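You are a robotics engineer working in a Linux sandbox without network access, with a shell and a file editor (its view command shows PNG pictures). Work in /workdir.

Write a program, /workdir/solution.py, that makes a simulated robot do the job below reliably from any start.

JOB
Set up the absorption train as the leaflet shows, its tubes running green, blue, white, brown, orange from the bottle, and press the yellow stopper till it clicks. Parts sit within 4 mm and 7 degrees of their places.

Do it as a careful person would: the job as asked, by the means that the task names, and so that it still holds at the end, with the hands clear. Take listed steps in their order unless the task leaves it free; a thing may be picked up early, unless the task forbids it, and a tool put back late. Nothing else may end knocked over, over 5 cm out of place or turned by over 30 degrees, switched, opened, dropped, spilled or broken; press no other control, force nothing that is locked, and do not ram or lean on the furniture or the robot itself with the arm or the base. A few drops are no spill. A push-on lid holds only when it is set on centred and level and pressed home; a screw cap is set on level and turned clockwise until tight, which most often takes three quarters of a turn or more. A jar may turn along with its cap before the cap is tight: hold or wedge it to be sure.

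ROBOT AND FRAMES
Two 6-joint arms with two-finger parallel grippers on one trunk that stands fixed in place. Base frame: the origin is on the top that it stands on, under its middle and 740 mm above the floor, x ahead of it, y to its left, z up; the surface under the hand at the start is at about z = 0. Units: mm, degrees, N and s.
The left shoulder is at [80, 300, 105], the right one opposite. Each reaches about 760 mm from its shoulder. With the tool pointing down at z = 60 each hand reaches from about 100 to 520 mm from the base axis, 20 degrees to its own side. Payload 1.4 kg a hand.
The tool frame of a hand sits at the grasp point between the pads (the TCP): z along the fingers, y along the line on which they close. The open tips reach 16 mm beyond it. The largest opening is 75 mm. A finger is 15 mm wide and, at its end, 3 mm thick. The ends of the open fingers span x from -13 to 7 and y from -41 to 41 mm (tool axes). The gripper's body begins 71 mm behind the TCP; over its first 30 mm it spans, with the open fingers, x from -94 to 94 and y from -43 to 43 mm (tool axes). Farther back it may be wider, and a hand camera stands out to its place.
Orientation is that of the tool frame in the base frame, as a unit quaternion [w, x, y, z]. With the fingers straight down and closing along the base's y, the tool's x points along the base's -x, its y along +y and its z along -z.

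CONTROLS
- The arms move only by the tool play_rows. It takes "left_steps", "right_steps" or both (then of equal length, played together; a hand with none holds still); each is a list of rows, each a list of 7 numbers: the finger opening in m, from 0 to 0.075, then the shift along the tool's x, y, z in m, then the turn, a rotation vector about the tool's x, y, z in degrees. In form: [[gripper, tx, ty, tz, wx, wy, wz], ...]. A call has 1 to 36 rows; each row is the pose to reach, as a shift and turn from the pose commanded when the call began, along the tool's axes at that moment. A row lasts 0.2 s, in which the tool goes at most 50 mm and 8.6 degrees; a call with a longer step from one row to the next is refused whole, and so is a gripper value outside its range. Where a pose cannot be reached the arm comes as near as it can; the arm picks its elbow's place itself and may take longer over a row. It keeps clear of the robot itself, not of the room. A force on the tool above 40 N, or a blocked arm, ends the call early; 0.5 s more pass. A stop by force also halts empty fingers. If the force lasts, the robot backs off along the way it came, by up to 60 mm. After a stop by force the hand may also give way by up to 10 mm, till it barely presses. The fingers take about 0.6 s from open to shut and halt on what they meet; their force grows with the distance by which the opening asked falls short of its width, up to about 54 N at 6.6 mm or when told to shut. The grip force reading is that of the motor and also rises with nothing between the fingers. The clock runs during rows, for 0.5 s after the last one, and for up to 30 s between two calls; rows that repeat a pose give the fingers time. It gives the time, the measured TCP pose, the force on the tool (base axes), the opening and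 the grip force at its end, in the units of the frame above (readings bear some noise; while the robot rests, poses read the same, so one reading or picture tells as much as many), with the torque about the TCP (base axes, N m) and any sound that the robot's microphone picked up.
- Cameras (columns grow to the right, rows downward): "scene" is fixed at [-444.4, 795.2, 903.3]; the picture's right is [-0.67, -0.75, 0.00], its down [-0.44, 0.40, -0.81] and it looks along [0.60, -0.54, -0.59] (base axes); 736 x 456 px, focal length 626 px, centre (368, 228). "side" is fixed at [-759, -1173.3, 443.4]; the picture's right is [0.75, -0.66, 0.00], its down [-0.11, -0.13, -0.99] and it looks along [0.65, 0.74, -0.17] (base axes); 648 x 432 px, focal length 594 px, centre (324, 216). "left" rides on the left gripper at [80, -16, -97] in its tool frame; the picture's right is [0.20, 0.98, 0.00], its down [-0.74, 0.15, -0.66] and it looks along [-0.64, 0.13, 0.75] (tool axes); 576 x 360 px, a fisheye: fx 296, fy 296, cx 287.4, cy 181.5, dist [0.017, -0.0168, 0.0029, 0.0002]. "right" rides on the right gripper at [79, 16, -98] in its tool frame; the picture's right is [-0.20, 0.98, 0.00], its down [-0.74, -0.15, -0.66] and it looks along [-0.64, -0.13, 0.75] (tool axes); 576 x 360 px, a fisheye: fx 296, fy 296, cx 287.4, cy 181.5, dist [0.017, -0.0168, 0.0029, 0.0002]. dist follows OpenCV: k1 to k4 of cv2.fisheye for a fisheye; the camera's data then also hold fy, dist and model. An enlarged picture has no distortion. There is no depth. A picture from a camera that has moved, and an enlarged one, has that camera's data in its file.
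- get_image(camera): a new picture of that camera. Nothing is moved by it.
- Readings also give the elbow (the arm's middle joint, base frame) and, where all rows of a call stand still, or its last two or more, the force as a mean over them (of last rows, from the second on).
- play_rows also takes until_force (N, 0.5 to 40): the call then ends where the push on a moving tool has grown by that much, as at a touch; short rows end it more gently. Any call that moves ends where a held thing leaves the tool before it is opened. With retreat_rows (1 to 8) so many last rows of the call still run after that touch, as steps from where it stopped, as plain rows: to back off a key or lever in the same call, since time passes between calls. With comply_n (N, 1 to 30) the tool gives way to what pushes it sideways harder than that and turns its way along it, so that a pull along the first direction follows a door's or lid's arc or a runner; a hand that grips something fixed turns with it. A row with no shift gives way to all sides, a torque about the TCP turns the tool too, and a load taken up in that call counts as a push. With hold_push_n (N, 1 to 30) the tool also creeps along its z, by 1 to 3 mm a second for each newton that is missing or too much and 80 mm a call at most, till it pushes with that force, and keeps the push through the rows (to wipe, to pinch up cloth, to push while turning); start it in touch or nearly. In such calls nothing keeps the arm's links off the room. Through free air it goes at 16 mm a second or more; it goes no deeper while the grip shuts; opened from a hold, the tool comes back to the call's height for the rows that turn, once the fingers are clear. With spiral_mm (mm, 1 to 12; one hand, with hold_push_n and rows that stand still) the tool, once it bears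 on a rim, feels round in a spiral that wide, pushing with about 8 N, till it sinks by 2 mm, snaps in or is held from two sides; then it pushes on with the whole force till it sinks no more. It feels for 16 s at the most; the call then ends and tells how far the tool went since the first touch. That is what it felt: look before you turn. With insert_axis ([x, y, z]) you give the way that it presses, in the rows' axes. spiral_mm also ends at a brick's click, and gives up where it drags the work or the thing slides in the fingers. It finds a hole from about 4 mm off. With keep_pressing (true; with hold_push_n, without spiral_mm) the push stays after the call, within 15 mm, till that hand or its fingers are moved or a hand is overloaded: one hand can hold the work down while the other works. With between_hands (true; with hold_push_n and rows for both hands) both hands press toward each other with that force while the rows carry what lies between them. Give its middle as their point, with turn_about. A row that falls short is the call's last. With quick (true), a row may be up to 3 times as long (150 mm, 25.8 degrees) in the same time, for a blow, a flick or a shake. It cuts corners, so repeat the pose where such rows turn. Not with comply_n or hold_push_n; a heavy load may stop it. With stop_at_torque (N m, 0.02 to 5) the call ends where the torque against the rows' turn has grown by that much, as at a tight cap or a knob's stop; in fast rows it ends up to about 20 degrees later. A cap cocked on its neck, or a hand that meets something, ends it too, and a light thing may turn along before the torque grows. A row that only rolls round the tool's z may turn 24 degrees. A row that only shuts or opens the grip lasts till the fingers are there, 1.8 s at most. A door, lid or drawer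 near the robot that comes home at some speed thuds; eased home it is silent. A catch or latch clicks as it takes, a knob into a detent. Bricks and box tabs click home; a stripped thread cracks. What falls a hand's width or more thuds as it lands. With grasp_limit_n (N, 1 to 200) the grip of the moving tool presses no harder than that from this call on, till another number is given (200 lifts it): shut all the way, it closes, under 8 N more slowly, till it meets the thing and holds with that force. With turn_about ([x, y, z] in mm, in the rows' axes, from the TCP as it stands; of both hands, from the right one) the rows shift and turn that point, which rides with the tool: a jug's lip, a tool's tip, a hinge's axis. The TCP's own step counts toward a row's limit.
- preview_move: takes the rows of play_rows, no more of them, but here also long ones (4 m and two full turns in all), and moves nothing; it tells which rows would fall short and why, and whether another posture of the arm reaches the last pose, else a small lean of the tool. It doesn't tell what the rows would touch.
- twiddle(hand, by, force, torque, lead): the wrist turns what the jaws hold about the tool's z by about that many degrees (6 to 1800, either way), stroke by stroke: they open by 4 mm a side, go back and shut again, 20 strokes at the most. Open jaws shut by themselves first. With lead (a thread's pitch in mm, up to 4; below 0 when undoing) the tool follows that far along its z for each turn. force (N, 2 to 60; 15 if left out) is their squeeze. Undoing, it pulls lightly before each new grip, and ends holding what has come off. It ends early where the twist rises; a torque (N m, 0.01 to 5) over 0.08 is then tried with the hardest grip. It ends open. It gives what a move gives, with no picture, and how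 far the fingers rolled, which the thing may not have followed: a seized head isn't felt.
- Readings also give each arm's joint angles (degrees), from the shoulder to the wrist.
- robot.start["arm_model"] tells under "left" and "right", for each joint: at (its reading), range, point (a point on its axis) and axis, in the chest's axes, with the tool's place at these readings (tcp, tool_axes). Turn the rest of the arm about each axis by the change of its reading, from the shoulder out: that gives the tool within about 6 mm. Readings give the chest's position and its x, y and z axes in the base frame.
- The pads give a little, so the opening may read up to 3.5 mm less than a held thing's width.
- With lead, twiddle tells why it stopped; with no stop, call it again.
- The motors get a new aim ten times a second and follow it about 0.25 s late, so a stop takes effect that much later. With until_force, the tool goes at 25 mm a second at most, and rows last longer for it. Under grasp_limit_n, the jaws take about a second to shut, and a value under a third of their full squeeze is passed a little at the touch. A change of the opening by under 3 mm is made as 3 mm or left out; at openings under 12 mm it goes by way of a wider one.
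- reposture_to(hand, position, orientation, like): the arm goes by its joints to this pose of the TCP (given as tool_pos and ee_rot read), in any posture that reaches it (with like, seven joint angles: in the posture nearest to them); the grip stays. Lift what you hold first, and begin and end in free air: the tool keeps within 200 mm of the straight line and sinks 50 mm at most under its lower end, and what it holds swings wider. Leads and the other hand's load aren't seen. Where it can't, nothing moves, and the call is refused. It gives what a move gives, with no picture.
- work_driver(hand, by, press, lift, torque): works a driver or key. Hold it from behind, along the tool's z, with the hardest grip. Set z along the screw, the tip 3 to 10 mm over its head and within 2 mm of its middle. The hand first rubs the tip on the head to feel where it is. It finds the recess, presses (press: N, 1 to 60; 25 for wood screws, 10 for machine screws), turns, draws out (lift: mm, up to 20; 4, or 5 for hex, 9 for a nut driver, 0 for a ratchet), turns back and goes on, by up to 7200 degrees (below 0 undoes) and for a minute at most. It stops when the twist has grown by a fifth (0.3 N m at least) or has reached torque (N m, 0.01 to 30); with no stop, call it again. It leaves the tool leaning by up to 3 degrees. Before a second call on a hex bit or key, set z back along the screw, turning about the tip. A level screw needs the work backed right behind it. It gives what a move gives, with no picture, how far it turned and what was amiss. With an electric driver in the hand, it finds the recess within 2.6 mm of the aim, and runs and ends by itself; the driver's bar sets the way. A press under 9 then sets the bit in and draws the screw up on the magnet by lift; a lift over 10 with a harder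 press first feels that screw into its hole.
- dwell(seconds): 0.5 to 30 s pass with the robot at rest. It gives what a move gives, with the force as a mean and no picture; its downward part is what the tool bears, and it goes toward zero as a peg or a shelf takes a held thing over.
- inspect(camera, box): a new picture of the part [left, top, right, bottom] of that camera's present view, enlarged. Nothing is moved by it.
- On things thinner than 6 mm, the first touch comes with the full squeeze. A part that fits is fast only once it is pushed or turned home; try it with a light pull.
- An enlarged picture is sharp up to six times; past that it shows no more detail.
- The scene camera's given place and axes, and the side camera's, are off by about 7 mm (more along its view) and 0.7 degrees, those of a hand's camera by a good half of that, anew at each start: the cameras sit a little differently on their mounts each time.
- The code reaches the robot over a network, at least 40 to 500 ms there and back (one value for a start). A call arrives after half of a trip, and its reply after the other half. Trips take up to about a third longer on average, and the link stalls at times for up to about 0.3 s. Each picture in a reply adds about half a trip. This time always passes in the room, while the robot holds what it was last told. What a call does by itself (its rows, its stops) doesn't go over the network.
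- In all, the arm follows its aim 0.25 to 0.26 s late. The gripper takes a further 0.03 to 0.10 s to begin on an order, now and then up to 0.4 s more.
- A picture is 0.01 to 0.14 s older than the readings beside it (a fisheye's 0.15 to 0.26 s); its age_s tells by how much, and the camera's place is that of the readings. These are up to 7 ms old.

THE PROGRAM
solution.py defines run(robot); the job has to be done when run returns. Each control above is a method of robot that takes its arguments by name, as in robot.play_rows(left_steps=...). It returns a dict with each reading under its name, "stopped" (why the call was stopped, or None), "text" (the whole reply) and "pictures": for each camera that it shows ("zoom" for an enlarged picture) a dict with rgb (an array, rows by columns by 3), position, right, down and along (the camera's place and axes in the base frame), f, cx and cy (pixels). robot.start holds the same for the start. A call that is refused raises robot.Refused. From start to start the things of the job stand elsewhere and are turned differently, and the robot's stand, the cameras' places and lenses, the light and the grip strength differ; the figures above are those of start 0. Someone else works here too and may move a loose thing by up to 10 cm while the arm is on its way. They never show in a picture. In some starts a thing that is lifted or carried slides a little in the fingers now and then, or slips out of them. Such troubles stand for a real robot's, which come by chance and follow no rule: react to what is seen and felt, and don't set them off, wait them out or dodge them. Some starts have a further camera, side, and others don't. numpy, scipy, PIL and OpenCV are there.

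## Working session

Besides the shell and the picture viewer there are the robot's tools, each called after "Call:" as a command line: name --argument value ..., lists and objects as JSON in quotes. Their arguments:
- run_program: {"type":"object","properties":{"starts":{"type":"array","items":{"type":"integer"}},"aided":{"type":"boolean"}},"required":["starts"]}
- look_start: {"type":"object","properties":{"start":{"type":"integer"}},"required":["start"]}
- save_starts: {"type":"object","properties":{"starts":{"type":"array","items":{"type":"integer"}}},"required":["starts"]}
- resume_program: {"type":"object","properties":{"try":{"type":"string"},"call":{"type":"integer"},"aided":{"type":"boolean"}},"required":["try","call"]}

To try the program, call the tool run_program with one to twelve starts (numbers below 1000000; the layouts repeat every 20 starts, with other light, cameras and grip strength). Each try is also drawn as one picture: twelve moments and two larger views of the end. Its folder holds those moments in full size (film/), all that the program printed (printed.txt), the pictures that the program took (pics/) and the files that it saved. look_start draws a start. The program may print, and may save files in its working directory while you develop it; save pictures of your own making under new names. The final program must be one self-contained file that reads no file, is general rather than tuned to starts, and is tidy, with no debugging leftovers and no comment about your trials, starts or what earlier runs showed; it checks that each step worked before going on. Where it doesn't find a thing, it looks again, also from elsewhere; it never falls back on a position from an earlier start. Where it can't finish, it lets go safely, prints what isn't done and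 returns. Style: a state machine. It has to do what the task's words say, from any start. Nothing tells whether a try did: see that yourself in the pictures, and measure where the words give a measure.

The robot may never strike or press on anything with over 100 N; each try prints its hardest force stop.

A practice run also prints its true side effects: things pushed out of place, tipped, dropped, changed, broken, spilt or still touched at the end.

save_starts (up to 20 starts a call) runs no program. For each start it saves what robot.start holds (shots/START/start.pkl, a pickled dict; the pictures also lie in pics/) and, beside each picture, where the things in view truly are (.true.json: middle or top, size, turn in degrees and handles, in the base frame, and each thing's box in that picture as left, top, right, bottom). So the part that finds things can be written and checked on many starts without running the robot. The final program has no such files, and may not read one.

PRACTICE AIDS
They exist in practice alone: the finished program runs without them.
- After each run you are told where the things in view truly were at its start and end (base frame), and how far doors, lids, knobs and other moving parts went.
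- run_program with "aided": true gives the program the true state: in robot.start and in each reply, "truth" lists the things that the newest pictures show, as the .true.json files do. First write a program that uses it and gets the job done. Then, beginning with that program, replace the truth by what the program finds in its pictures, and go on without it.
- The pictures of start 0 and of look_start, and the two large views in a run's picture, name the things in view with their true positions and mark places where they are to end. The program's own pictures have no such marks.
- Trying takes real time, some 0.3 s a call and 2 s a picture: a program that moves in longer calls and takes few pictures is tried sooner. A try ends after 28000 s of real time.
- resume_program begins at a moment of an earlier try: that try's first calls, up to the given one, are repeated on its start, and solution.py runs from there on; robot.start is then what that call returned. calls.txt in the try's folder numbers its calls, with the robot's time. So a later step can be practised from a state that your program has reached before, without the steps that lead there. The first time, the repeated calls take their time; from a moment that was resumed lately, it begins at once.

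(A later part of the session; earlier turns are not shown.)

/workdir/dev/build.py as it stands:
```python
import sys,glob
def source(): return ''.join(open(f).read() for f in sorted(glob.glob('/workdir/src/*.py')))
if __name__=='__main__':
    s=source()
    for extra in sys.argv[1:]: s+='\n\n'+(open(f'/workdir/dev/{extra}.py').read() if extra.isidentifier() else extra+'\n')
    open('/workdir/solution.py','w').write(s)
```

```bash
cd /workdir && cat src/f_planning.py src/g_motion.py
```

```text
# ----------------------------------------------------------------- planning

HOVER = 30.0            # height over a grasp from which the hand comes down, and to which it withdraws
BOTTLE_HOVER = 50.0     # the same for the bottle, whose necks stand between the fingers
HARDEST_PRESS = 32
CLEAR = 12.0            # a gap that the arms' errors don't close
ENTRY = 15.0            # height over a seat's mouth to which a part is carried


class Trouble(Exception):
    """A step didn't work out."""


class Space:
    """The free space over the bench."""

    AMPLE = 22.0

    def __init__(self, world, ignored=None):
        standing = [thing for thing in world.things if {ignored, *world.arms}.isdisjoint(thing.lineage())]
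        self.tree = cKDTree(np.vstack([TRUNK_SKIN] + [thing.skin() for thing in standing]))
        self.floor = world.unknown_below

    def clearance(self, tools, points):
        """For each tool pose, how far the points that ride with the tool keep from everything."""
        placed = apply(tools, points)
        distance = self.tree.query(placed, distance_upper_bound=self.AMPLE)[0]
        return np.minimum(np.minimum(distance, placed[..., 2] - self.floor).min(-1), self.AMPLE)


def scattered(arm, start, goal, count):
    """Poses above and around the joints' way, some of them leaning outward, which lets the arm reach higher."""
    first, last = arm.chain.solve(np.array([start, goal]))[0]
    places = arm.chain.forward(first + RANDOM.uniform(-0.3, 1.3, (count, 1)).clip(0, 1) * (last - first))[0]
    scatter = RANDOM.choice((0, 0.4, 1, 1), (count, 1))
    shifts = np.c_[RANDOM.uniform((-130, -80), (130, 80), (count, 2)) * scatter, 150 * RANDOM.random(count) ** 1.5]
    leans = unit(np.cross(places[:, :3, 3] - arm.chain.foot, UP)) * RANDOM.uniform(-10, 25, (count, 1)).clip(0)
    steps = np.c_[shifts, leans] * np.linspace(0.45, 1.15, count)[:, None]
    return [displaced(place, step) for place, step in zip(places, steps)]


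def find_way(arm, goal, space, points, margin):
    """The corners of a clear way that the arm can go, or None.  Two trees of ways grow till they meet.

    Near its ends the way may keep less than the margin; a wider margin also has to be gained more steeply.
    """
    ends = np.array([arm.place(), goal])
    tight, cramped = np.minimum(space.clearance(ends, points), 0.55 * margin), np.maximum(arm.readings_for(ends)[1], -1)

    def free(poses):
        distances = norm(poses[:, None, :3, 3] - ends[:, :3, 3], axis=2)
        need = np.minimum((tight + (margin / 35) ** 2 * distances).min(1), margin) - 2.5
        good = arm.readings_for(poses)[1] > np.minimum((cramped + 0.03 * distances).min(1), 2) - 1
        good[good] = space.clearance(poses[good], points) > need[good]
        return good

    def linked(a, b):
        path = between(a, b, 11, 5)
        return norm(difference(a, b)[3:]) < 150 and free(path[::4]).all() and free(path).all()

    def nearest(tree, place):
        return min(tree, key=lambda branch: norm(branch[-1][:3, 3] - place[:3, 3]))

    if linked(*ends):
        return [goal]
    trees = [[ends[0]]], [[goal]]
    aims = np.array(scattered(arm, *ends, 700))
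    for aim in aims[free(aims)]:
        branches = [nearest(tree, aim) for tree in trees]
        links = [linked(branch[-1], aim) for branch in branches]
        if all(links):
            way, corners = [ends[0]], branches[0][1:] + [aim] + branches[1][::-1]
            while corners:
                farthest = next((k for k in range(len(corners) - 1, 0, -1) if linked(way[-1], corners[k])), 0)
                way, corners = way + [corners[farthest]], corners[farthest + 1:]
            return way[1:]
        for tree, branch, link in zip(trees, branches, links):
            tree += [branch + [aim]] * int(link)
    return None


def viewpoints(arm, points, space, earlier):
    """Tool poses that show the points beyond the fingertips, unlike the earlier eyes did.  The best come first."""
    spot, hull = points.mean(0), arm.hull(arm.opening)
    low, high = (arm.chain.limits + (8, -8)).T

    def costs(tools):
        eyes = tools @ arm.eye()
        pixels = arm.fisheye.pixels(apply(inv(eyes), points))
        shown = arm.fisheye.inside(pixels, 8) & (pixels[..., 1] < 0.56 * arm.fisheye.size[1])
        sides = eyes[:, :3, 3] - spot
        total = 25 * (1 - shown.mean(1)) + 0.015 * norm(pixels.mean(1) - arm.fisheye.middle * (1, 0.6), axis=1)
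        total += 0.025 * np.abs(norm(sides, axis=1) - 220) + 0.15 * np.abs(angle(sides, UP) - 45)
        total += 0.025 * norm(log(inv(arm.place()) @ tools)[:, 3:], axis=1)
        total += np.maximum(0, angle(tools[:, :3, 2], -UP) - 55) + np.maximum(0, space.floor + 50 - tools[:, 2, 3])
        total += np.maximum(0, 170 - norm(tools[:, :2, 3] - arm.chain.foot[:2], axis=1))
        return total + sum(0.25 * np.maximum(0, 40 - angle(sides, eye - spot)) for eye in earlier[-3:])

    angles = RANDOM.uniform(low, high, (8000, 6))
    angles = angles[np.argsort(costs(arm.chain.forward(angles)[0]))[:60]]
    for stride in (15, 10, 7, 5):
        tried = (angles[:, None] + stride * RANDOM.normal(size=(60, 30, 6)) * (np.arange(30) > 0)[:, None])
        tried = tried.clip(low, high)
        angles = tried[np.arange(60), costs(arm.chain.forward(np.vstack(tried))[0]).reshape(60, 30).argmin(1)]
    tools = arm.chain.forward(angles)[0]
    tools = tools[np.argsort(costs(tools))]
    return tools[(arm.readings_for(tools)[1] > 2) & (space.clearance(tools, hull) > 15)]


SLIDE = np.array([8, 0, 8, 0, 8, 0])    # how far a part may slide along the pads, in tool axes
ROLL = 9.0                              # and roll between them, about the axis of what is held


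class Grip:
    """A way to hold a part: the point held, its width, the spot on the pads, and the hand's directions.

    What is held is round about the axis, so the hand may be swung about it, and the part may roll.
    """

    def __init__(self, point, width, pad, azimuths, tilts, cost=0.0, axis=UP, swing=0.0):
        self.point, self.width, self.opening = np.array(point, float), width, min(width + 16, WIDE_OPEN)
        self.roll = shift(*point) @ turn(*0.01 * ROLL * np.array(axis)) @ shift(*-self.point)
        options, held = list(itertools.product(azimuths, tilts)), shift(*point) @ turn(*swing * np.array(axis))
        self.tools = np.array([held @ pointing(*option) @ shift(*-np.array(pad)) for option in options])
        self.costs = np.array([cost + 0.1 * tilt for _, tilt in options])

    def slides(self, held):
        """What the part, held so, may do between the pads: steps in its own frame of one standard deviation each."""
        return log(np.array([*inv(held) @ exp(0.01 * np.diag(SLIDE)) @ held, self.roll])) / 0.01


AROUND = np.arange(0, 360, 7.5)
SOCKET_GRIPS = [Grip((0, side * NECK, HEIGHT - 7), 21, (0, 0, 4), AROUND[:24] + half, range(25, 56, 5), 3 * far)
                for side in (-1, 1) for half in (0, 180) for far in [(side > 0) == (half == 0)]]
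GRIPS = {
    TUBE: SOCKET_GRIPS,
    BOTTLE: SOCKET_GRIPS + [Grip((0, 0, 86), 40, (0, 0, 0), (90, 270), np.arange(0, 41, 2.5), -12),
                            Grip((0, 0, 86), 62, (0, 0, 0), (0, 180), np.arange(0, 41, 2.5), -6)],
    BRIDGE: [Grip((0, 0, 44), 13, (-3, 0, 2), (0, 180), tilts, cost + 0.5 * abs(swing), (1, 0, 0), swing)
             for tilts, cost in ((np.arange(35, 61, 1.25), 0), (range(15, 35, 4), 8)) for swing in range(-18, 19, 6)],
    GUARD: [Grip((0, 0, 62), 18, (0, 0, 4), AROUND, range(30, 71, 5))],
    FUNNEL: [Grip((0, 0, 70), 34, (0, 0, 2), AROUND, range(30, 66, 5))],
    STOPPER: [Grip((0, 0, 23), 18, (2, 0, 10), AROUND, np.arange(30, 66, 2.5))],
}


def raised(place, heights):
    return np.array([shift(z=height) @ place for height in heights])


def hidden_share(arm, world, tool, points):
    """The share of the points (base frame) that the arm's camera can't see from this tool pose."""
    back = inv(tool @ arm.eye())
    screens = [(back @ thing.place(), [piece for piece in thing.shape.pieces if piece.hides]) for thing in world.things]
    points = apply(back, points)
    return 1 - (world.unhidden(points, screens) & arm.fisheye.inside(arm.fisheye.pixels(points))).mean()


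class Grasp:
    """An arm, a grip, the tool's pose in the part's frame, and the part's turn on its seat."""

    def __init__(self, arm, grip, tool, flip, cost):
        self.arm, self.grip, self.tool, self.flip, self.cost = arm, grip, tool, flip, cost


def give(arm, reads):
    """How far the command must run ahead of the tool for the hardest press; endless if the joints don't allow it."""
    angles = arm.chain.bearing(arm.chain.solve(reads)[0], HARDEST_PRESS)
    distance = norm((arm.chain.forward(angles)[0] - reads)[:, :3, 3], axis=1)
    return np.where(arm.chain.room(angles) > 0, distance, np.inf)


def choose_grasp(world, part, lift, seat, usual, pressing=False, whim=0):
    """The best grasp that is in reach and clear at both ends and keeps the seat in view, or None.

    Chance adds up to whim to each grasp's cost, so that a step that has failed is tried another way.
    """
    space, options = Space(world, part), []
    for arm, grip, half_turns in itertools.product(world.arms, GRIPS[part.shape], (0, 1)[:1 + (part.shape is BRIDGE)]):
        flip = turn(z=180 * half_turns)
        stations = raised(part.place(), (0, HOVER, lift))
        if not pressing:
            stations = np.vstack([stations, raised(seat.place() @ flip, (0, HOVER, seat.depth + ENTRY))])
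        tools = stations @ grip.tools[:, None]
        outward = (tools[:, :, :2, 2] * unit(tools[:, :, :2, 3] - arm.chain.foot[:2])).sum(-1)
        near = np.flatnonzero(outward.min(1) > -0.3)
        if len(near):
            reads, rooms = arm.readings_for(tools[near].reshape(-1, 4, 4))
            rooms = rooms.reshape(len(near), -1).min(1)
            costs = grip.costs[near] + np.interp(rooms, (0, 3, 9), (9, 3, 0)) + 4 * half_turns + 2 * (arm is not usual)
            costs += RANDOM.uniform(0, whim, len(costs))
            if pressing:
                costs += 0.1 * give(arm, reads[::len(stations)])
            options += [(Grasp(arm, grip, grip.tools[i], flip, cost), tools[i])
                        for i, room, cost in zip(near, rooms, costs) if room > 0 and cost < np.inf]
    best = None
    for grasp, tools in sorted(options, key=lambda option: option[0].cost):
        if best and grasp.cost > best.cost:
            break
        clearance = space.clearance(tools, grasp.arm.hull(grasp.grip.opening)).min()
        if clearance > 2:
            grasp.cost += np.interp(clearance, (2, 4, 11), (14, 5.6, 0))
            if not pressing:
                blind = 10 if seat.holder.shape is RACK else 20     # the rack shows even where its slot doesn't
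                hidden = hidden_share(grasp.arm, world, tools[-1], seat.rims())
                grasp.cost += np.interp(hidden, (0, 0.7, 1), (0, 7, blind))
            best = grasp if best is None or grasp.cost < best.cost else best
    return best


# --------------------------------------------------------- moving and looking

class Hands:
    """Moves the arms to true poses and takes pictures into the world model."""

    def __init__(self, robot):
        self.robot = robot
        self.left, self.right = Arm(robot.start, "left"), Arm(robot.start, "right")
        self.world = World([self.left, self.right])
        self.heard = ""

    def play(self, arm, commands, **options):
        """Command the poses row by row.  Gives whether the arm got through them."""
        for first in range(0, len(commands), 36):
            part = np.array(commands[first:first + 36])
            steps = log(inv(arm.command) @ part) / (1000, 1000, 1000, 1, 1, 1)
            rows = np.c_[np.full(len(part), arm.opening / 1000), steps].tolist()
            reply = self.robot.play_rows(**{arm.name + "_steps": rows}, **options)
            arm.take(reply)
            self.world.arm_moved(arm)
            self.heard = reply.get("heard", "")
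            if reply["stopped"] or any("out of reach" in key for key in reply):
                arm.command = arm.read
                return False
            arm.command = part[-1]
        return True

    def set_opening(self, arm, opening, **options):
        arm.opening = opening
        self.play(arm, [arm.command] * 3, **options)

    def rest(self, arm):
        """Wait till the arm has stopped swinging."""
        for _ in range(4):
            before = arm.read
            self.play(arm, [arm.command])
            if norm(difference(before, arm.read)[:3]) < 1:
                return

    def move_freely(self, arm, commands):
        """Play a move that should meet nothing, and give way if it does.  Gives whether the arm got through."""
        if not self.play(arm, commands):
            return False
        if norm((difference(arm.read, arm.command) - arm.lead)[:3]) > 24:
            arm.lead = np.zeros(6)
            self.play(arm, between(arm.command, arm.read, 20, 5))
            raise Trouble(f"the {arm.name} arm was held back")
        arm.learn_lead()
        return True

    @staticmethod
    def rows_to(arm, goals, stride, swing, ease=0):
        """The poses to command for the tool to go straight from goal to goal."""
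        commands = [arm.command]
        for read in arm.readings_for(np.array(goals))[0]:
            commands += list(between(commands[-1], displaced(read, arm.lead), stride, swing, ease))
        return commands[1:]

    def riders(self, arm):
        """Points on the hand and on what it holds, in the tool's frame."""
        held = [apply(inv(arm.place()), thing.skin()) for thing in self.world.things if arm in thing.lineage()]
        return np.vstack([arm.hull(max(arm.width, arm.opening))] + held)[::2]

    def first_clear(self, arm, tools):
        """The index of the first tool pose that is in reach and clear of everything, or else of the clearest."""
        clearance = Space(self.world).clearance(tools, self.riders(arm))
        return np.where(arm.readings_for(tools)[1] > -1, np.minimum(clearance, CLEAR), -np.inf).argmax()

    def get_clear(self, arm):
        """Raise the hand as far as it takes for it and what it holds to be clear of everything."""
        tools = raised(arm.place(), range(0, 101, 10))
        index = self.first_clear(arm, tools)
        if index:
            self.glide(arm, tools[index])

    def travel(self, arm, goal):
        """Go to the goal by a clear way."""
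        ways = (find_way(arm, goal, Space(self.world), self.riders(arm), margin) for margin in (22, 16, 11))
        way = next(filter(None, ways), None)
        if way is None:
            raise Trouble(f"no clear way for the {arm.name} arm")
        commands = self.rows_to(arm, way, 32, 7, ease=2)
        if not self.move_freely(arm, commands + commands[-1:]) and norm(difference(arm.place(), goal)[:3]) > 10:
            raise Trouble(f"the {arm.name} arm was stopped on its way")

    def guide(self, arm, goals, stride=8):
        """Command the tool straight from goal to goal.  What it meets holds it back, as on a spring."""
        return self.play(arm, self.rows_to(arm, goals, stride, 3))

    def glide(self, arm, goal):
        """Go straight to the goal through free air."""
        self.move_freely(arm, self.rows_to(arm, between(arm.place(), goal, 14, 2.5, ease=2), 20, 3))

    def settle(self, arm, goal, tip=np.eye(4), within=1.0, rounds=5):
        """Work the joints' friction out, till the point tip on the tool is where the goal puts it."""
        for _ in range(rounds):
            miss = difference(arm.place() @ tip, goal @ tip)
            if norm(miss[:3]) < within and norm(miss[3:]) < within:
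                return
            self.glide(arm, goal)

    def press(self, arm):
        """Bear straight down, harder and harder, till something snaps home.  Gives whether it did."""
        start, trim = arm.read, np.zeros(6)
        angles = arm.chain.solve(start[None])[0]
        for force in range(6, HARDEST_PRESS + 1, 2):
            command = arm.chain.forward(arm.chain.bearing(angles, force) + trim)[0][0]
            through = self.play(arm, list(between(arm.command, command, 10, 3)) + [command])
            snapped = "snap" in self.heard or "click" in self.heard
            if snapped or not through:
                break
            upright = displaced(start, np.r_[0, 0, arm.read[2, 3] - start[2, 3], 0, 0, 0])
            solved = arm.chain.solve(np.array([upright, arm.read]))[0]
            trim += 0.6 * (solved[0] - solved[1])
        self.play(arm, between(arm.command, shift(z=-5) @ start, 10, 3))
        return snapped

    def picture(self, arm, focus=None):
        """A picture of the hand's camera, enlarged round the points focus (base frame) if they allow it."""
        self.rest(arm)
        if focus is not None:
            pixels = arm.fisheye.pixels(apply(inv(arm.place() @ arm.eye()), focus)).clip(0, arm.fisheye.size)
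            side = int(np.clip(np.ptp(pixels, axis=0).max() + 40, 150, arm.fisheye.size[1] - 2))
            corner = ((pixels.min(0) + pixels.max(0) - side) / 2).clip(1, arm.fisheye.size - side - 1).astype(int)
            box = [*corner.tolist(), *(corner + side).tolist()]
            return Shot(self.robot.inspect(camera=arm.name, box=box)["pictures"]["zoom"])
        return Shot(self.robot.get_image(camera=arm.name)["pictures"][arm.name])

    def look(self, arm, things, focus=None):
        """Take a picture and fit the things to it.  Gives the picture and those things that showed."""
        shot = self.picture(arm, focus)
        return shot, [thing for thing in things if self.world.locate(arm, shot, thing)]

    def sight_fingers(self, arm, shot):
        """Find the camera's place on the hand from the fingertips."""
        arm.fingers.shape = Fingers(arm.width)
        return self.world.locate(arm, shot, arm.fingers, least=0.6)
```

```bash
cd /workdir && cat src/h_task.py
```

```text
# ----------------------------------------------------------------- the task

ORDER = ["green", "blue", "white", "brown", "orange"]
COLOURS = np.array([(68, 102, 76), (62, 72, 108), (165, 165, 155), (82, 67, 56), (138, 88, 54)])    # in that order
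FILLING = np.vstack([circle(7, z, y=y) for y in (-NECK, NECK) for z in range(58, 88, 4)])           # points on it
FILLING_AXES = FILLING * (0, 0, 1) + np.sign(FILLING) * (0, NECK, 0)
IN_SLOT, IN_CUP = [0.5, 0.5, 0.7, 1, 1, 1], [0.4, 0.4, 0.3, 1.2, 1.2, 0.6]      # the play of a part in its holder
ASKEW = [0.5, 0.5, 1, 6, 6, 0]                                                  # and of one that has been knocked
SQUEEZE = 50
MOST_TRIES = 8


def sunflower(index):
    """A point of an even pattern that widens round (0, 0)."""
    return np.sqrt(index) * np.array([np.cos(2.4 * index), np.sin(2.4 * index)])


def hues(colours):
    """The colours free of the camera's cast, with little weight on their brightness."""
    logs = np.log(np.array(colours) + 5)
    logs -= logs.mean(0)
    return logs - 0.7 * logs.mean(1, keepdims=True)


class Seat:
    """Where a part goes: a place in a holder, or one or two sockets given as (vessel, point)."""

    def __init__(self, holder, local, depth, sockets=()):
        self.holder, self.local, self.depth, self.sockets = holder, local, depth, sockets

    def place(self):
        place = self.holder.place() @ self.local
        if len(self.sockets) == 2:
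            first, second = [apply(vessel.place(), np.array([point]))[0] for vessel, point in self.sockets]
            along = unit(second - first)
            across = unit(np.cross(place[:3, 2], along))
            return pose(np.c_[along, across, np.cross(along, across)], (first + second) / 2)
        return place

    def rims(self):
        """Points just over the mouth or mouths."""
        spots = [vessel.place() @ shift(*point) for vessel, point in self.sockets] or [self.place()]
        return np.vstack([apply(spot, circle(9, self.depth + 1)) for spot in spots])

    def marks(self):
        """The things to look at in order to know the place, the largest first."""
        return list(dict.fromkeys(self.holder.lineage()[::-1] + [vessel for vessel, _ in self.sockets]))


class Step:
    """One part to put on its seat (or to press home there), with the grasp chosen for it.

    If the seat is on a part that may be knocked askew, base is the step that placed that part.
    """

    def __init__(self, part, seat, lift, base=None, pressing=False):
        self.part, self.seat, self.lift, self.pressing = part, seat, lift, pressing
        self.base = base
        self.hover = BOTTLE_HOVER if part.shape is BOTTLE else HOVER
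        self.grip = self.grasp = self.flip = self.source = None
        self.name, self.tries = ("pressing" if pressing else "placing") + " the " + part.name, 0

    def target(self):
        return self.seat.place() @ self.flip

    def sits_right(self):
        """Whether the part is within 4 mm and 7 degrees of its place."""
        middle = shift(*self.part.shape.skin.mean(0))
        offset = difference(self.target() @ middle, self.part.place() @ middle)
        return norm(offset[:3]) <= 4 and norm(offset[3:]) <= 7


class State(enum.Enum):
    SURVEY, APPROACH, GRASP, LIFT, CARRY, INSERT, PRESS, RELEASE, CHECK, NEXT = range(10)
    RETRY, PUT_BACK, SEARCH, GIVE_UP, DONE = range(10, 15)


class Assembly:
    """The state machine.  Each state is the method of that name, which gives the next state."""

    def __init__(self, robot):
        self.hands = Hands(robot)
        self.world, self.left, self.right = self.hands.world, self.hands.left, self.hands.right
        self.steps, self.state, self.arm = [], State.SURVEY, self.left
        self.surveys, self.clicked = 0, False

    def run(self):
        while self.state is not State.DONE:
            try:
                self.state = getattr(self, self.state.name.lower())()
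            except (Trouble, self.hands.robot.Refused, np.linalg.LinAlgError) as trouble:
                print(f"{self.state.name.lower()}: {trouble}")
                self.state = State.DONE if self.state is State.GIVE_UP else State.RETRY

    @property
    def step(self):
        return self.steps[0]

    # Finding things

    def add(self, name, shape, parent, local, sigmas, pivot=0.0):
        return self.world.put(Thing(name, shape, parent, local), parent, local, sigmas, pivot)

    def view_of(self, arm, points, eyes):
        """A picture of the points, from another side than the eyes so far."""
        points = points[RANDOM.integers(len(points), size=60)]
        for tool in viewpoints(arm, points, Space(self.world), eyes)[:3]:
            with contextlib.suppress(Trouble):
                self.hands.travel(arm, tool)
                break
        eyes.append((arm.place() @ arm.eye())[:3, 3])
        shot = self.hands.picture(arm)
        self.hands.sight_fingers(arm, shot)
        return shot

    def seek(self, arm, thing, reach, turned):
        """Search for a thing round the place where it is thought to be, till a second view bears it out."""
        world, eyes, local = self.world, [], thing.local
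        centre = local
        for attempt in range(7):
            sigmas = np.array([reach, reach, 0, 0, 0, turned]) * (1 + 0.08 * attempt)
            world.put(thing, thing.parent, centre, sigmas)
            around = thing.skin() + RANDOM.uniform(-1, 1, thing.shape.skin.shape) * sigmas[:3]
            found = world.locate(arm, self.view_of(arm, around, eyes), thing, anywhere=True)
            centre = thing.local if found else local
            if found and world.locate(arm, self.view_of(arm, thing.skin(), eyes), thing, least=0.64 - 0.025 * attempt):
                return
        world.put(thing, thing.parent, local, sigmas)
        raise Trouble(f"the {thing.name} wasn't found")

    def filling_colours(self, arm, shot, tube):
        """The colours at those points of a tube's filling that face the camera and aren't hidden."""
        view = self.world.view(arm, tube)
        points, outward = apply(view, FILLING), rotate(view, unit(FILLING - FILLING_AXES))
        points = points[(unit(points) * outward).sum(1) < -0.6]
        return shot.colours(points[self.world.unhidden(points, self.world.screens(arm, tube))])

    def name_tubes(self, tubes):
        """Tell the tubes by the colours of their fillings."""
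        arm, samples, eyes = self.left, {tube: [] for tube in tubes}, []
        for _ in range(8):
            wanted = [tube for tube in tubes if len(samples[tube]) < 40] or tubes
            shot = self.view_of(arm, np.vstack([apply(tube.place(), FILLING) for tube in wanted]), eyes)
            self.world.locate(arm, shot, self.stand)
            for tube in tubes:
                if self.world.locate(arm, shot, tube):
                    samples[tube] += list(self.filling_colours(arm, shot, tube))
            if min(map(len, samples.values())) >= 40:
                found = hues([np.median(samples[tube], axis=0) for tube in tubes])
                (miss, order), (next_miss, _) = sorted((norm(found[list(order)] - hues(COLOURS)), order)
                                                       for order in itertools.permutations(range(5)))[:2]
                if miss < 0.6 * next_miss:
                    for colour, index in zip(ORDER, order):
                        tubes[index].name = colour + " tube"
                    return [tubes[index] for index in order]
        raise Trouble("the tubes' colours couldn't be told")

    def park(self, arm):
        side = np.sign(arm.chain.foot[1])
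        self.hands.travel(arm, shift(*arm.chain.foot) @ turn(z=35 * side) @ shift(270, 0, 250) @ pointing(0, 40))

    def refind(self, arm, thing):
        """Make sure of a thing's place, and search for it if it has been moved."""
        if not self.world.locate(arm, self.view_of(arm, thing.skin(), []), thing, least=0.55):
            self.seek(arm, thing, 55, 30 if thing.shape is BOTTLE else 12)

    # Handling the part

    def holding(self):
        return self.step.part.parent is self.arm and self.arm.width > self.step.grip.width - 6

    def over_seat(self, height):
        """The tool's pose that holds the part this high over its seat."""
        return shift(z=height) @ self.step.target() @ inv(self.step.part.local)

    def height(self):
        """How high the held part is over its seat."""
        return (inv(self.step.target()) @ self.step.part.place())[2, 3]

    def let_go(self, holder, local):
        """Open the fingers and withdraw; the part is taken to stay at that place in the holder."""
        step, arm = self.step, self.arm
        self.hands.set_opening(arm, step.grip.opening)
        arm.lead = np.zeros(6)
        self.world.put(step.part, holder, local, [1, 1, 1.5, 1.5, 1.5, 1.5], step.seat.depth)
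        self.hands.glide(arm, shift(z=1.2 * step.hover) @ arm.place())

    def set_down(self):
        """Lower the held part till it rests on something."""
        for _ in range(25):
            goal = shift(z=-12) @ self.arm.place()
            if not self.hands.guide(self.arm, [goal], 4) or difference(goal, self.arm.place())[2] > 8:
                return

    def look_at_seat(self):
        """Find the held part and its seat in one picture.  Gives whether the seat showed."""
        step, part = self.step, self.step.part
        if not self.holding():
            raise Trouble(f"the {part.name} has slipped out")
        mouth = apply(step.target(), part.shape.skin[part.shape.skin[:, 2] < step.seat.depth]) + (0, 0, -10)
        focus = None if step.seat.depth > PLUG else np.vstack([mouth, part.skin()])
        self.world.loosen(part, [0.3, 0.3, 0.3, 0.5, 0.5, 0.5], step.grip.point[2])
        seen = self.hands.look(self.arm, step.seat.marks() + [part], focus)[1]
        if part not in seen:
            raise Trouble(f"the {part.name} isn't seen in the hand")
        return len(seen) > 1

    def lower_in(self):
        """Lower the part through its seat's mouth, a little aside on later tries.  Gives whether it went in."""
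        step, top = self.step, self.step.seat.depth
        aside = shift(*0.9 * sunflower(step.tries))
        self.hands.settle(self.arm, aside @ self.over_seat(top + 3), step.part.local)
        self.hands.guide(self.arm, [aside @ self.over_seat(max(top - 22, 0))], 4)
        return self.height() < top - 7

    def tipped(self, pivot, height, inset, leans):
        """The tool's pose that holds the part turned about its point pivot, which is set in toward the axis."""
        tipped = shift(*pivot - inset * np.sign(pivot) * (1, 1, 0)) @ turn(*leans) @ shift(*-pivot)
        return shift(z=height) @ self.step.target() @ tipped @ inv(self.step.part.local)

    def tip_in(self):
        """The bottle's pocket is tight: put a corner in, slide it to the walls, and right the bottle along them."""
        arm, tip, top = self.arm, self.step.part.local, self.step.seat.depth
        side, twist = (-1, 1)[self.step.tries % 2], (0, 0, -1.2, 1.2, 1.2, -1.2)[self.step.tries % 6]

        def cornered(depth, inset, lean):
            return self.tipped(np.array([20 * side, -31, 0]), top - depth, inset, (0.7 * lean, side * lean, twist))

        self.hands.settle(arm, cornered(-4, 4, 8), tip)
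        self.look_at_seat()
        self.hands.settle(arm, cornered(-4, 4, 8), tip)
        self.hands.settle(arm, cornered(3, 4, 8), tip, rounds=2)
        self.hands.guide(arm, [cornered(3.5, -5, 8), cornered(16, -4, 5.5)], 2)
        if self.height() < top - 2:
            self.hands.guide(arm, [cornered(22, -2, 1.5)], 2)
        return self.height() < top - 7

    def peck_in(self):
        """Feel for the hole in the lower plate, with the bottle leaning a little differently each time."""
        mouth = UP * (self.step.seat.depth - RACK_LEDGE)
        for peck in range(24):
            leans = 0.42 * sunflower(peck)
            self.hands.guide(self.arm, [self.tipped(mouth, RACK_LEDGE + rise, 0, leans) for rise in (5, -9)], 4)
            if self.height() < RACK_LEDGE - 3:
                return True
        return False

    # States

    def survey(self):
        """Find the holders and the parts, and list the steps in the leaflet's order.

        The search for the tube stand begins before the left arm, and each further one beside what was found last.
        """
        left, right = self.left, self.right
        self.world.things.clear()
        self.surveys += 1
        for arm in (left, right):
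            if self.surveys > 1:
                self.park(arm)
            else:
                outward = heading(arm.read[:3, 3] - arm.chain.foot)
                self.hands.play(arm, between(arm.command, shift(*arm.read[:2, 3], 205) @ pointing(outward, 28), 25, 7))
        across = turn(z=-90)
        self.stand = self.add("tube stand", STAND, None, shift(350, 390) @ across, np.zeros(6))
        tubes = [self.add("tube", TUBE, self.stand, slot, IN_SLOT, 40) for slot in STAND_SLOTS]
        self.seek(left, self.stand, 65, 6)
        bottle = self.add("bottle", BOTTLE, self.stand, shift(0, -115, TRAY_FLOOR), np.zeros(6))
        self.seek(left, bottle, 30, 10)
        tubes = self.name_tubes(tubes)
        self.rack = self.add("rack", RACK, None, shift(270, self.stand.place()[1, 3] - 330) @ across, np.zeros(6))
        self.seek(left, self.rack, 55, 6)
        self.park(left)
        self.tray = self.add("tray", TRAY, None, self.rack.place() @ shift(325, 35), np.zeros(6))
        bridges = [self.add("bridge", BRIDGE, self.tray, shift(*cup, 5), IN_CUP, PLUG) for cup in BRIDGE_CUPS]
        guard, funnel, stopper = [
            self.add(name, shape, self.tray, shift(*cup, 5), IN_CUP[:5] + [0], PLUG) for name, shape, cup in
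            (("guard tube", GUARD, GUARD_CUP), ("funnel", FUNNEL, FUNNEL_CUP), ("stopper", STOPPER, STOPPER_CUP))]
        self.seek(right, self.tray, 45, 8)
        eyes = []
        shares = [self.world.locate(right, self.view_of(right, self.rack.skin(), eyes), self.rack) for _ in range(2)]
        if not any(shares):
            self.seek(right, self.rack, 45, 8)
        self.world.unknown_below = 0.0
        self.park(right)

        vessels, neck = [bottle] + tubes, HEIGHT - PLUG
        for index, vessel in enumerate(vessels):
            seat = Seat(self.rack, shift((index - 2.5) * PITCH, 0, RACK_FLOOR), RACK_TOP - RACK_FLOOR)
            self.steps.append(Step(vessel, seat, BOTTLE_HOVER if vessel is bottle else STAND_TOP + 10))
        for bridge, index in zip(bridges, (1, 3, 0, 2, 4)):
            y = NECK if index % 2 else -NECK
            sockets = [(vessel, (0, y, neck)) for vessel in vessels[index:index + 2]]
            seat = Seat(self.rack, shift((index - 2) * PITCH, y, RACK_FLOOR + neck), PLUG, sockets)
            bridge.name = "-".join(vessel.name.split()[0] for vessel, _ in sockets) + " bridge"
            self.steps.append(Step(bridge, seat, HOVER))
        for part, vessel in ((guard, tubes[-1]), (funnel, bottle)):
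            self.steps.append(Step(part, Seat(vessel, shift(0, NECK, neck), PLUG), HOVER))
        seat, base = Seat(funnel, shift(z=104 - PLUG), PLUG), self.steps[-1]
        self.steps += [Step(stopper, seat, HOVER, base), Step(stopper, seat, 0, base, pressing=True)]
        return State.APPROACH

    def approach(self):
        """Choose a grasp, go over it and find the part anew."""
        step, part = self.step, self.step.part
        choice = choose_grasp(self.world, part, step.lift, step.seat, self.arm, step.pressing, 2 * step.tries)
        if choice is None:
            raise Trouble(f"no grasp found for the {part.name}")
        step.grip, step.grasp, step.flip = choice.grip, choice.tool, choice.flip
        if choice.arm is not self.arm:
            self.park(self.arm)
        self.arm = arm = choice.arm
        arm.opening = step.grip.opening
        self.hands.travel(arm, shift(z=step.hover) @ part.place() @ step.grasp)
        self.world.loosen(part, IN_SLOT if part.shape is TUBE else IN_CUP, PLUG)
        if part not in self.hands.look(arm, part.lineage()[::-1], part.skin())[1]:
            raise Trouble(f"the {part.name} isn't where it was")
        return State.GRASP

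    def grasp(self):
        """Come down round the part, look once more, and shut the fingers on it."""
        step, arm, part = self.step, self.arm, self.step.part
        self.hands.settle(arm, shift(z=HOVER) @ part.place() @ step.grasp, within=3)
        self.hands.glide(arm, part.place() @ step.grasp)
        shot, seen = self.hands.look(arm, [part], part.skin())
        if not seen:
            raise Trouble(f"the {part.name} isn't between the fingers")
        self.hands.sight_fingers(arm, shot)
        self.hands.settle(arm, part.place() @ step.grasp, within=1.6)
        step.source, held = Seat(part.parent, part.local, step.lift), inv(arm.place()) @ part.place()
        self.hands.set_opening(arm, 0, grasp_limit_n=SQUEEZE)
        if not -4.5 < arm.width - step.grip.width < 2.5:
            raise Trouble(f"the fingers didn't close on the {part.name}")
        self.world.put(part, arm, held, [1.2, 1.2, 1.2, 2, 2, 2], step.grip.point[2])
        part.slides = step.grip.slides(held)
        return State.PRESS if step.pressing else State.LIFT

    def lift(self):
        """Draw the part straight up out of its holder, and see how it sits in the hand."""
        step, arm, part = self.step, self.arm, self.step.part
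        self.hands.glide(arm, shift(z=step.lift) @ arm.place())
        if not (self.holding() and self.hands.look(arm, [part], part.skin())[1]):
            raise Trouble(f"the {part.name} isn't in the hand")
        self.hands.get_clear(arm)
        return State.CARRY

    def carry(self):
        """Bring the part to where the camera sees it together with its seat."""
        step, arm = self.step, self.arm
        goal = self.over_seat(step.seat.depth + ENTRY + 5 * (step.tries % 3))
        if step.seat.depth > PLUG:
            goals = np.array([shift(*-back * unit(goal[:2, 2])) @ goal for back in (45, 30, 15, 0)])
            goal = goals[self.hands.first_clear(arm, goals)]
        self.hands.travel(arm, goal)
        if not self.look_at_seat():
            raise Trouble(f"the place for the {step.part.name} isn't seen")
        return State.INSERT

    def insert(self):
        """Line the part up, put it in, and see that it is home."""
        step, arm, part = self.step, self.arm, self.step.part
        self.hands.glide(arm, self.over_seat(step.seat.depth + 12))
        self.look_at_seat()
        if not (self.tip_in() and self.peck_in() if part.shape is BOTTLE else self.lower_in()):
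            raise Trouble(f"the {part.name} doesn't go in")
        self.hands.guide(arm, [self.over_seat(height) for height in (15, -8) if height < self.height() or height < 0])
        self.look_at_seat()
        if self.height() > 3.5:
            raise Trouble(f"the {part.name} doesn't go home")
        return State.RELEASE

    def press(self):
        """Bear down on the held stopper till it clicks."""
        self.clicked = self.clicked or self.hands.press(self.arm)
        if not self.clicked:
            raise Trouble("the stopper didn't click")
        return State.RELEASE

    def release(self):
        """Leave the part on its seat."""
        step = self.step
        self.hands.guide(self.arm, [shift(z=-2) @ self.arm.place()])
        self.let_go(step.seat.holder, inv(step.seat.holder.place()) @ step.target())
        step.lift = step.seat.depth + ENTRY
        return State.CHECK

    def check(self):
        """See that the part sits right, and that its base still does."""
        step = self.step
        seen = self.hands.look(self.arm, step.seat.marks() + [step.part], step.part.skin())[1]
        for each in filter(None, (step.base, step)):
            if each.part not in seen or not each.sits_right():
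                raise Trouble(f"the {each.part.name} doesn't sit right")
        return State.NEXT

    def next(self):
        """Go on to the next step; after the last, take the hand clear."""
        self.steps.pop(0)
        if not self.steps:
            self.park(self.arm)
        return State.APPROACH if self.steps else State.DONE

    def retry(self):
        """Get clear after trouble, and take the step up again."""
        if not self.steps:
            return State.SURVEY if self.surveys < 2 else State.GIVE_UP
        step, part = self.step, self.step.part
        step.tries += 1
        if step.tries > MOST_TRIES + 2:
            return State.GIVE_UP
        if self.holding() and not step.pressing:
            self.world.loosen(part, [1.5, 1.5, 1.5, 2, 2, 2], step.grip.point[2])
            for vessel in step.seat.marks()[1:]:
                self.world.loosen(vessel, IN_SLOT, 40)
            self.hands.look(self.arm, [part], part.skin())
            self.hands.get_clear(self.arm)
            return State.CARRY if step.tries % 4 and step.tries < MOST_TRIES else State.PUT_BACK
        if part.parent is self.arm:
            self.let_go(step.source.holder, step.source.local)
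        elif step.grip and norm(difference(self.arm.place(), part.place() @ step.grasp)[:3]) < 22:
            self.let_go(part.parent, part.local)
        self.hands.get_clear(self.arm)
        return State.SEARCH

    def put_back(self):
        """Return the part to where it was taken from, which frees the hand for a search and a new grasp."""
        step, arm, part = self.step, self.arm, self.step.part
        self.hands.travel(arm, shift(z=step.lift) @ step.source.place() @ inv(part.local))
        self.hands.look(arm, step.source.marks() + [part])
        aside = shift(*1.3 * sunflower(step.tries % 4), step.lift - 10)
        self.hands.settle(arm, aside @ step.source.place() @ inv(part.local), part.local)
        self.set_down()
        if difference(step.source.place(), part.place())[2] > 6:
            raise Trouble(f"the {part.name} doesn't go back")
        self.let_go(step.source.holder, step.source.local)
        return State.SEARCH

    def search(self):
        """Find the part again: it or its holder or the rack may have been moved, and it or its base may lean."""
        step, part = self.step, self.step.part
        if step.tries >= MOST_TRIES:
            return State.GIVE_UP
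        self.refind(self.arm, part.lineage()[-1])
        if part.shape is BOTTLE:
            self.refind(self.arm, part)
        if step.tries > 1:
            self.refind(self.arm, self.rack)
        for each in filter(None, (step.base, step)):
            self.world.loosen(each.part, ASKEW, PLUG)
            self.world.locate(self.arm, self.view_of(self.arm, each.part.skin(), []), each.part, least=0.55)
        if step.base and not step.base.sits_right():
            self.steps.insert(0, step.base)
        return State.APPROACH

    def give_up(self):
        """Tell what is left, and leave the hands empty and clear."""
        print("Not done:", ", ".join(step.name for step in self.steps) or "all; the kit wasn't found")
        if self.arm.opening == 0:
            self.set_down()
            self.let_go(None, self.step.part.place())
        self.park(self.arm)
        return State.DONE


def run(robot):
    Assembly(robot).run()
```

```bash
cd /workdir && cp -r src tmp/src_v9 && python3 dev/build.py tail && python3 -c "import ast;ast.parse(open('solution.py').read())" && cat tmp/o7.py tmp/o8.py dev/events.py | head -80
```

```text
import sys; sys.path.insert(0,'/workdir/dev')
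from load import *
import re
for d in sorted(glob.glob('runs/04[79]_*')+glob.glob('runs/05[34]_*')):
    t=open(d+'/log.txt').read()
    m=re.search(r'== lift stopper call (\d+)(.*?)== carry stopper call (\d+)(.*?)(== release|== retry)',t,re.S)
    if not m: continue
    ws=re.findall(r' w ([\d.]+) ',m[2]+m[4]); ds=re.findall(r'stopper ([\d.]+) d=\[(.*)\]',m[4])
    try: a,_=undump(f'{d}/state{int(m[3]):03d}.pkl')
    except Exception as e: print(d,ws[0],ws[-1]); continue
    L=a.step.part.local; p=apply(L,np.array([[0,0,25.]]))[0]
    print(d[5:],ws[0],ws[-1],'pt',p.round(1),'tilt %.0f'%angle(L[:3,2],-UP),ds[0] if ds else '')
import sys; sys.path.insert(0,'/workdir/dev')
from load import *
import re
for d in sorted(glob.glob('runs/04[479]_*')+glob.glob('runs/05[34]_*')):
    t=open(d+'/log.txt').read()
    m=re.search(r'grasp az (\S+) tilt (\S+) point[^\n]*\n== grasp stopper call \d+((?:(?!== ).)*)== press stopper call (\d+)(.*?)(== release|== retry)',t,re.S)
    if not m: continue
    ws=re.findall(r' at \[(.*?)\].* F \[(.*?)\] w ([\d.]+) ',m[5]); z=[float(w[0].split()[2]) for w in ws]
    print(d[5:],m[1],m[2],'n',len(ws),'w',ws[0][2],ws[-1][2],'dz %.1f'%(min(z)-z[0]),'F',ws[-2][1])
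import sys,re,glob,numpy as np
for r in sys.argv[1:]:
  for d in sorted(glob.glob(f'/workdir/runs/{int(r):03d}_*')):
    state=part=''; out=[]
    for l in open(d+'/log.txt'):
        m=re.match(r'== (\w+) (.*) call',l)
        if m: state,part=m.groups()
        m=re.match(r'\s+\[(\d+)\] [lr] (.*) ([\d.]+) d=\[(.*)\]',l)
        if m and m[2]==part and state in('lift','carry','insert'):
            v=np.array(m[4].split(),float)
            if np.abs(v).max()>4.5 or float(m[3])<0.55: out.append(f'{m[1]} {state} {part} {m[3]} {v}')
        if 'left the tool' in l: out.append(state+' '+part+' '+l[:90].strip())
    print(d[-12:],*out,sep='\n    ')
```

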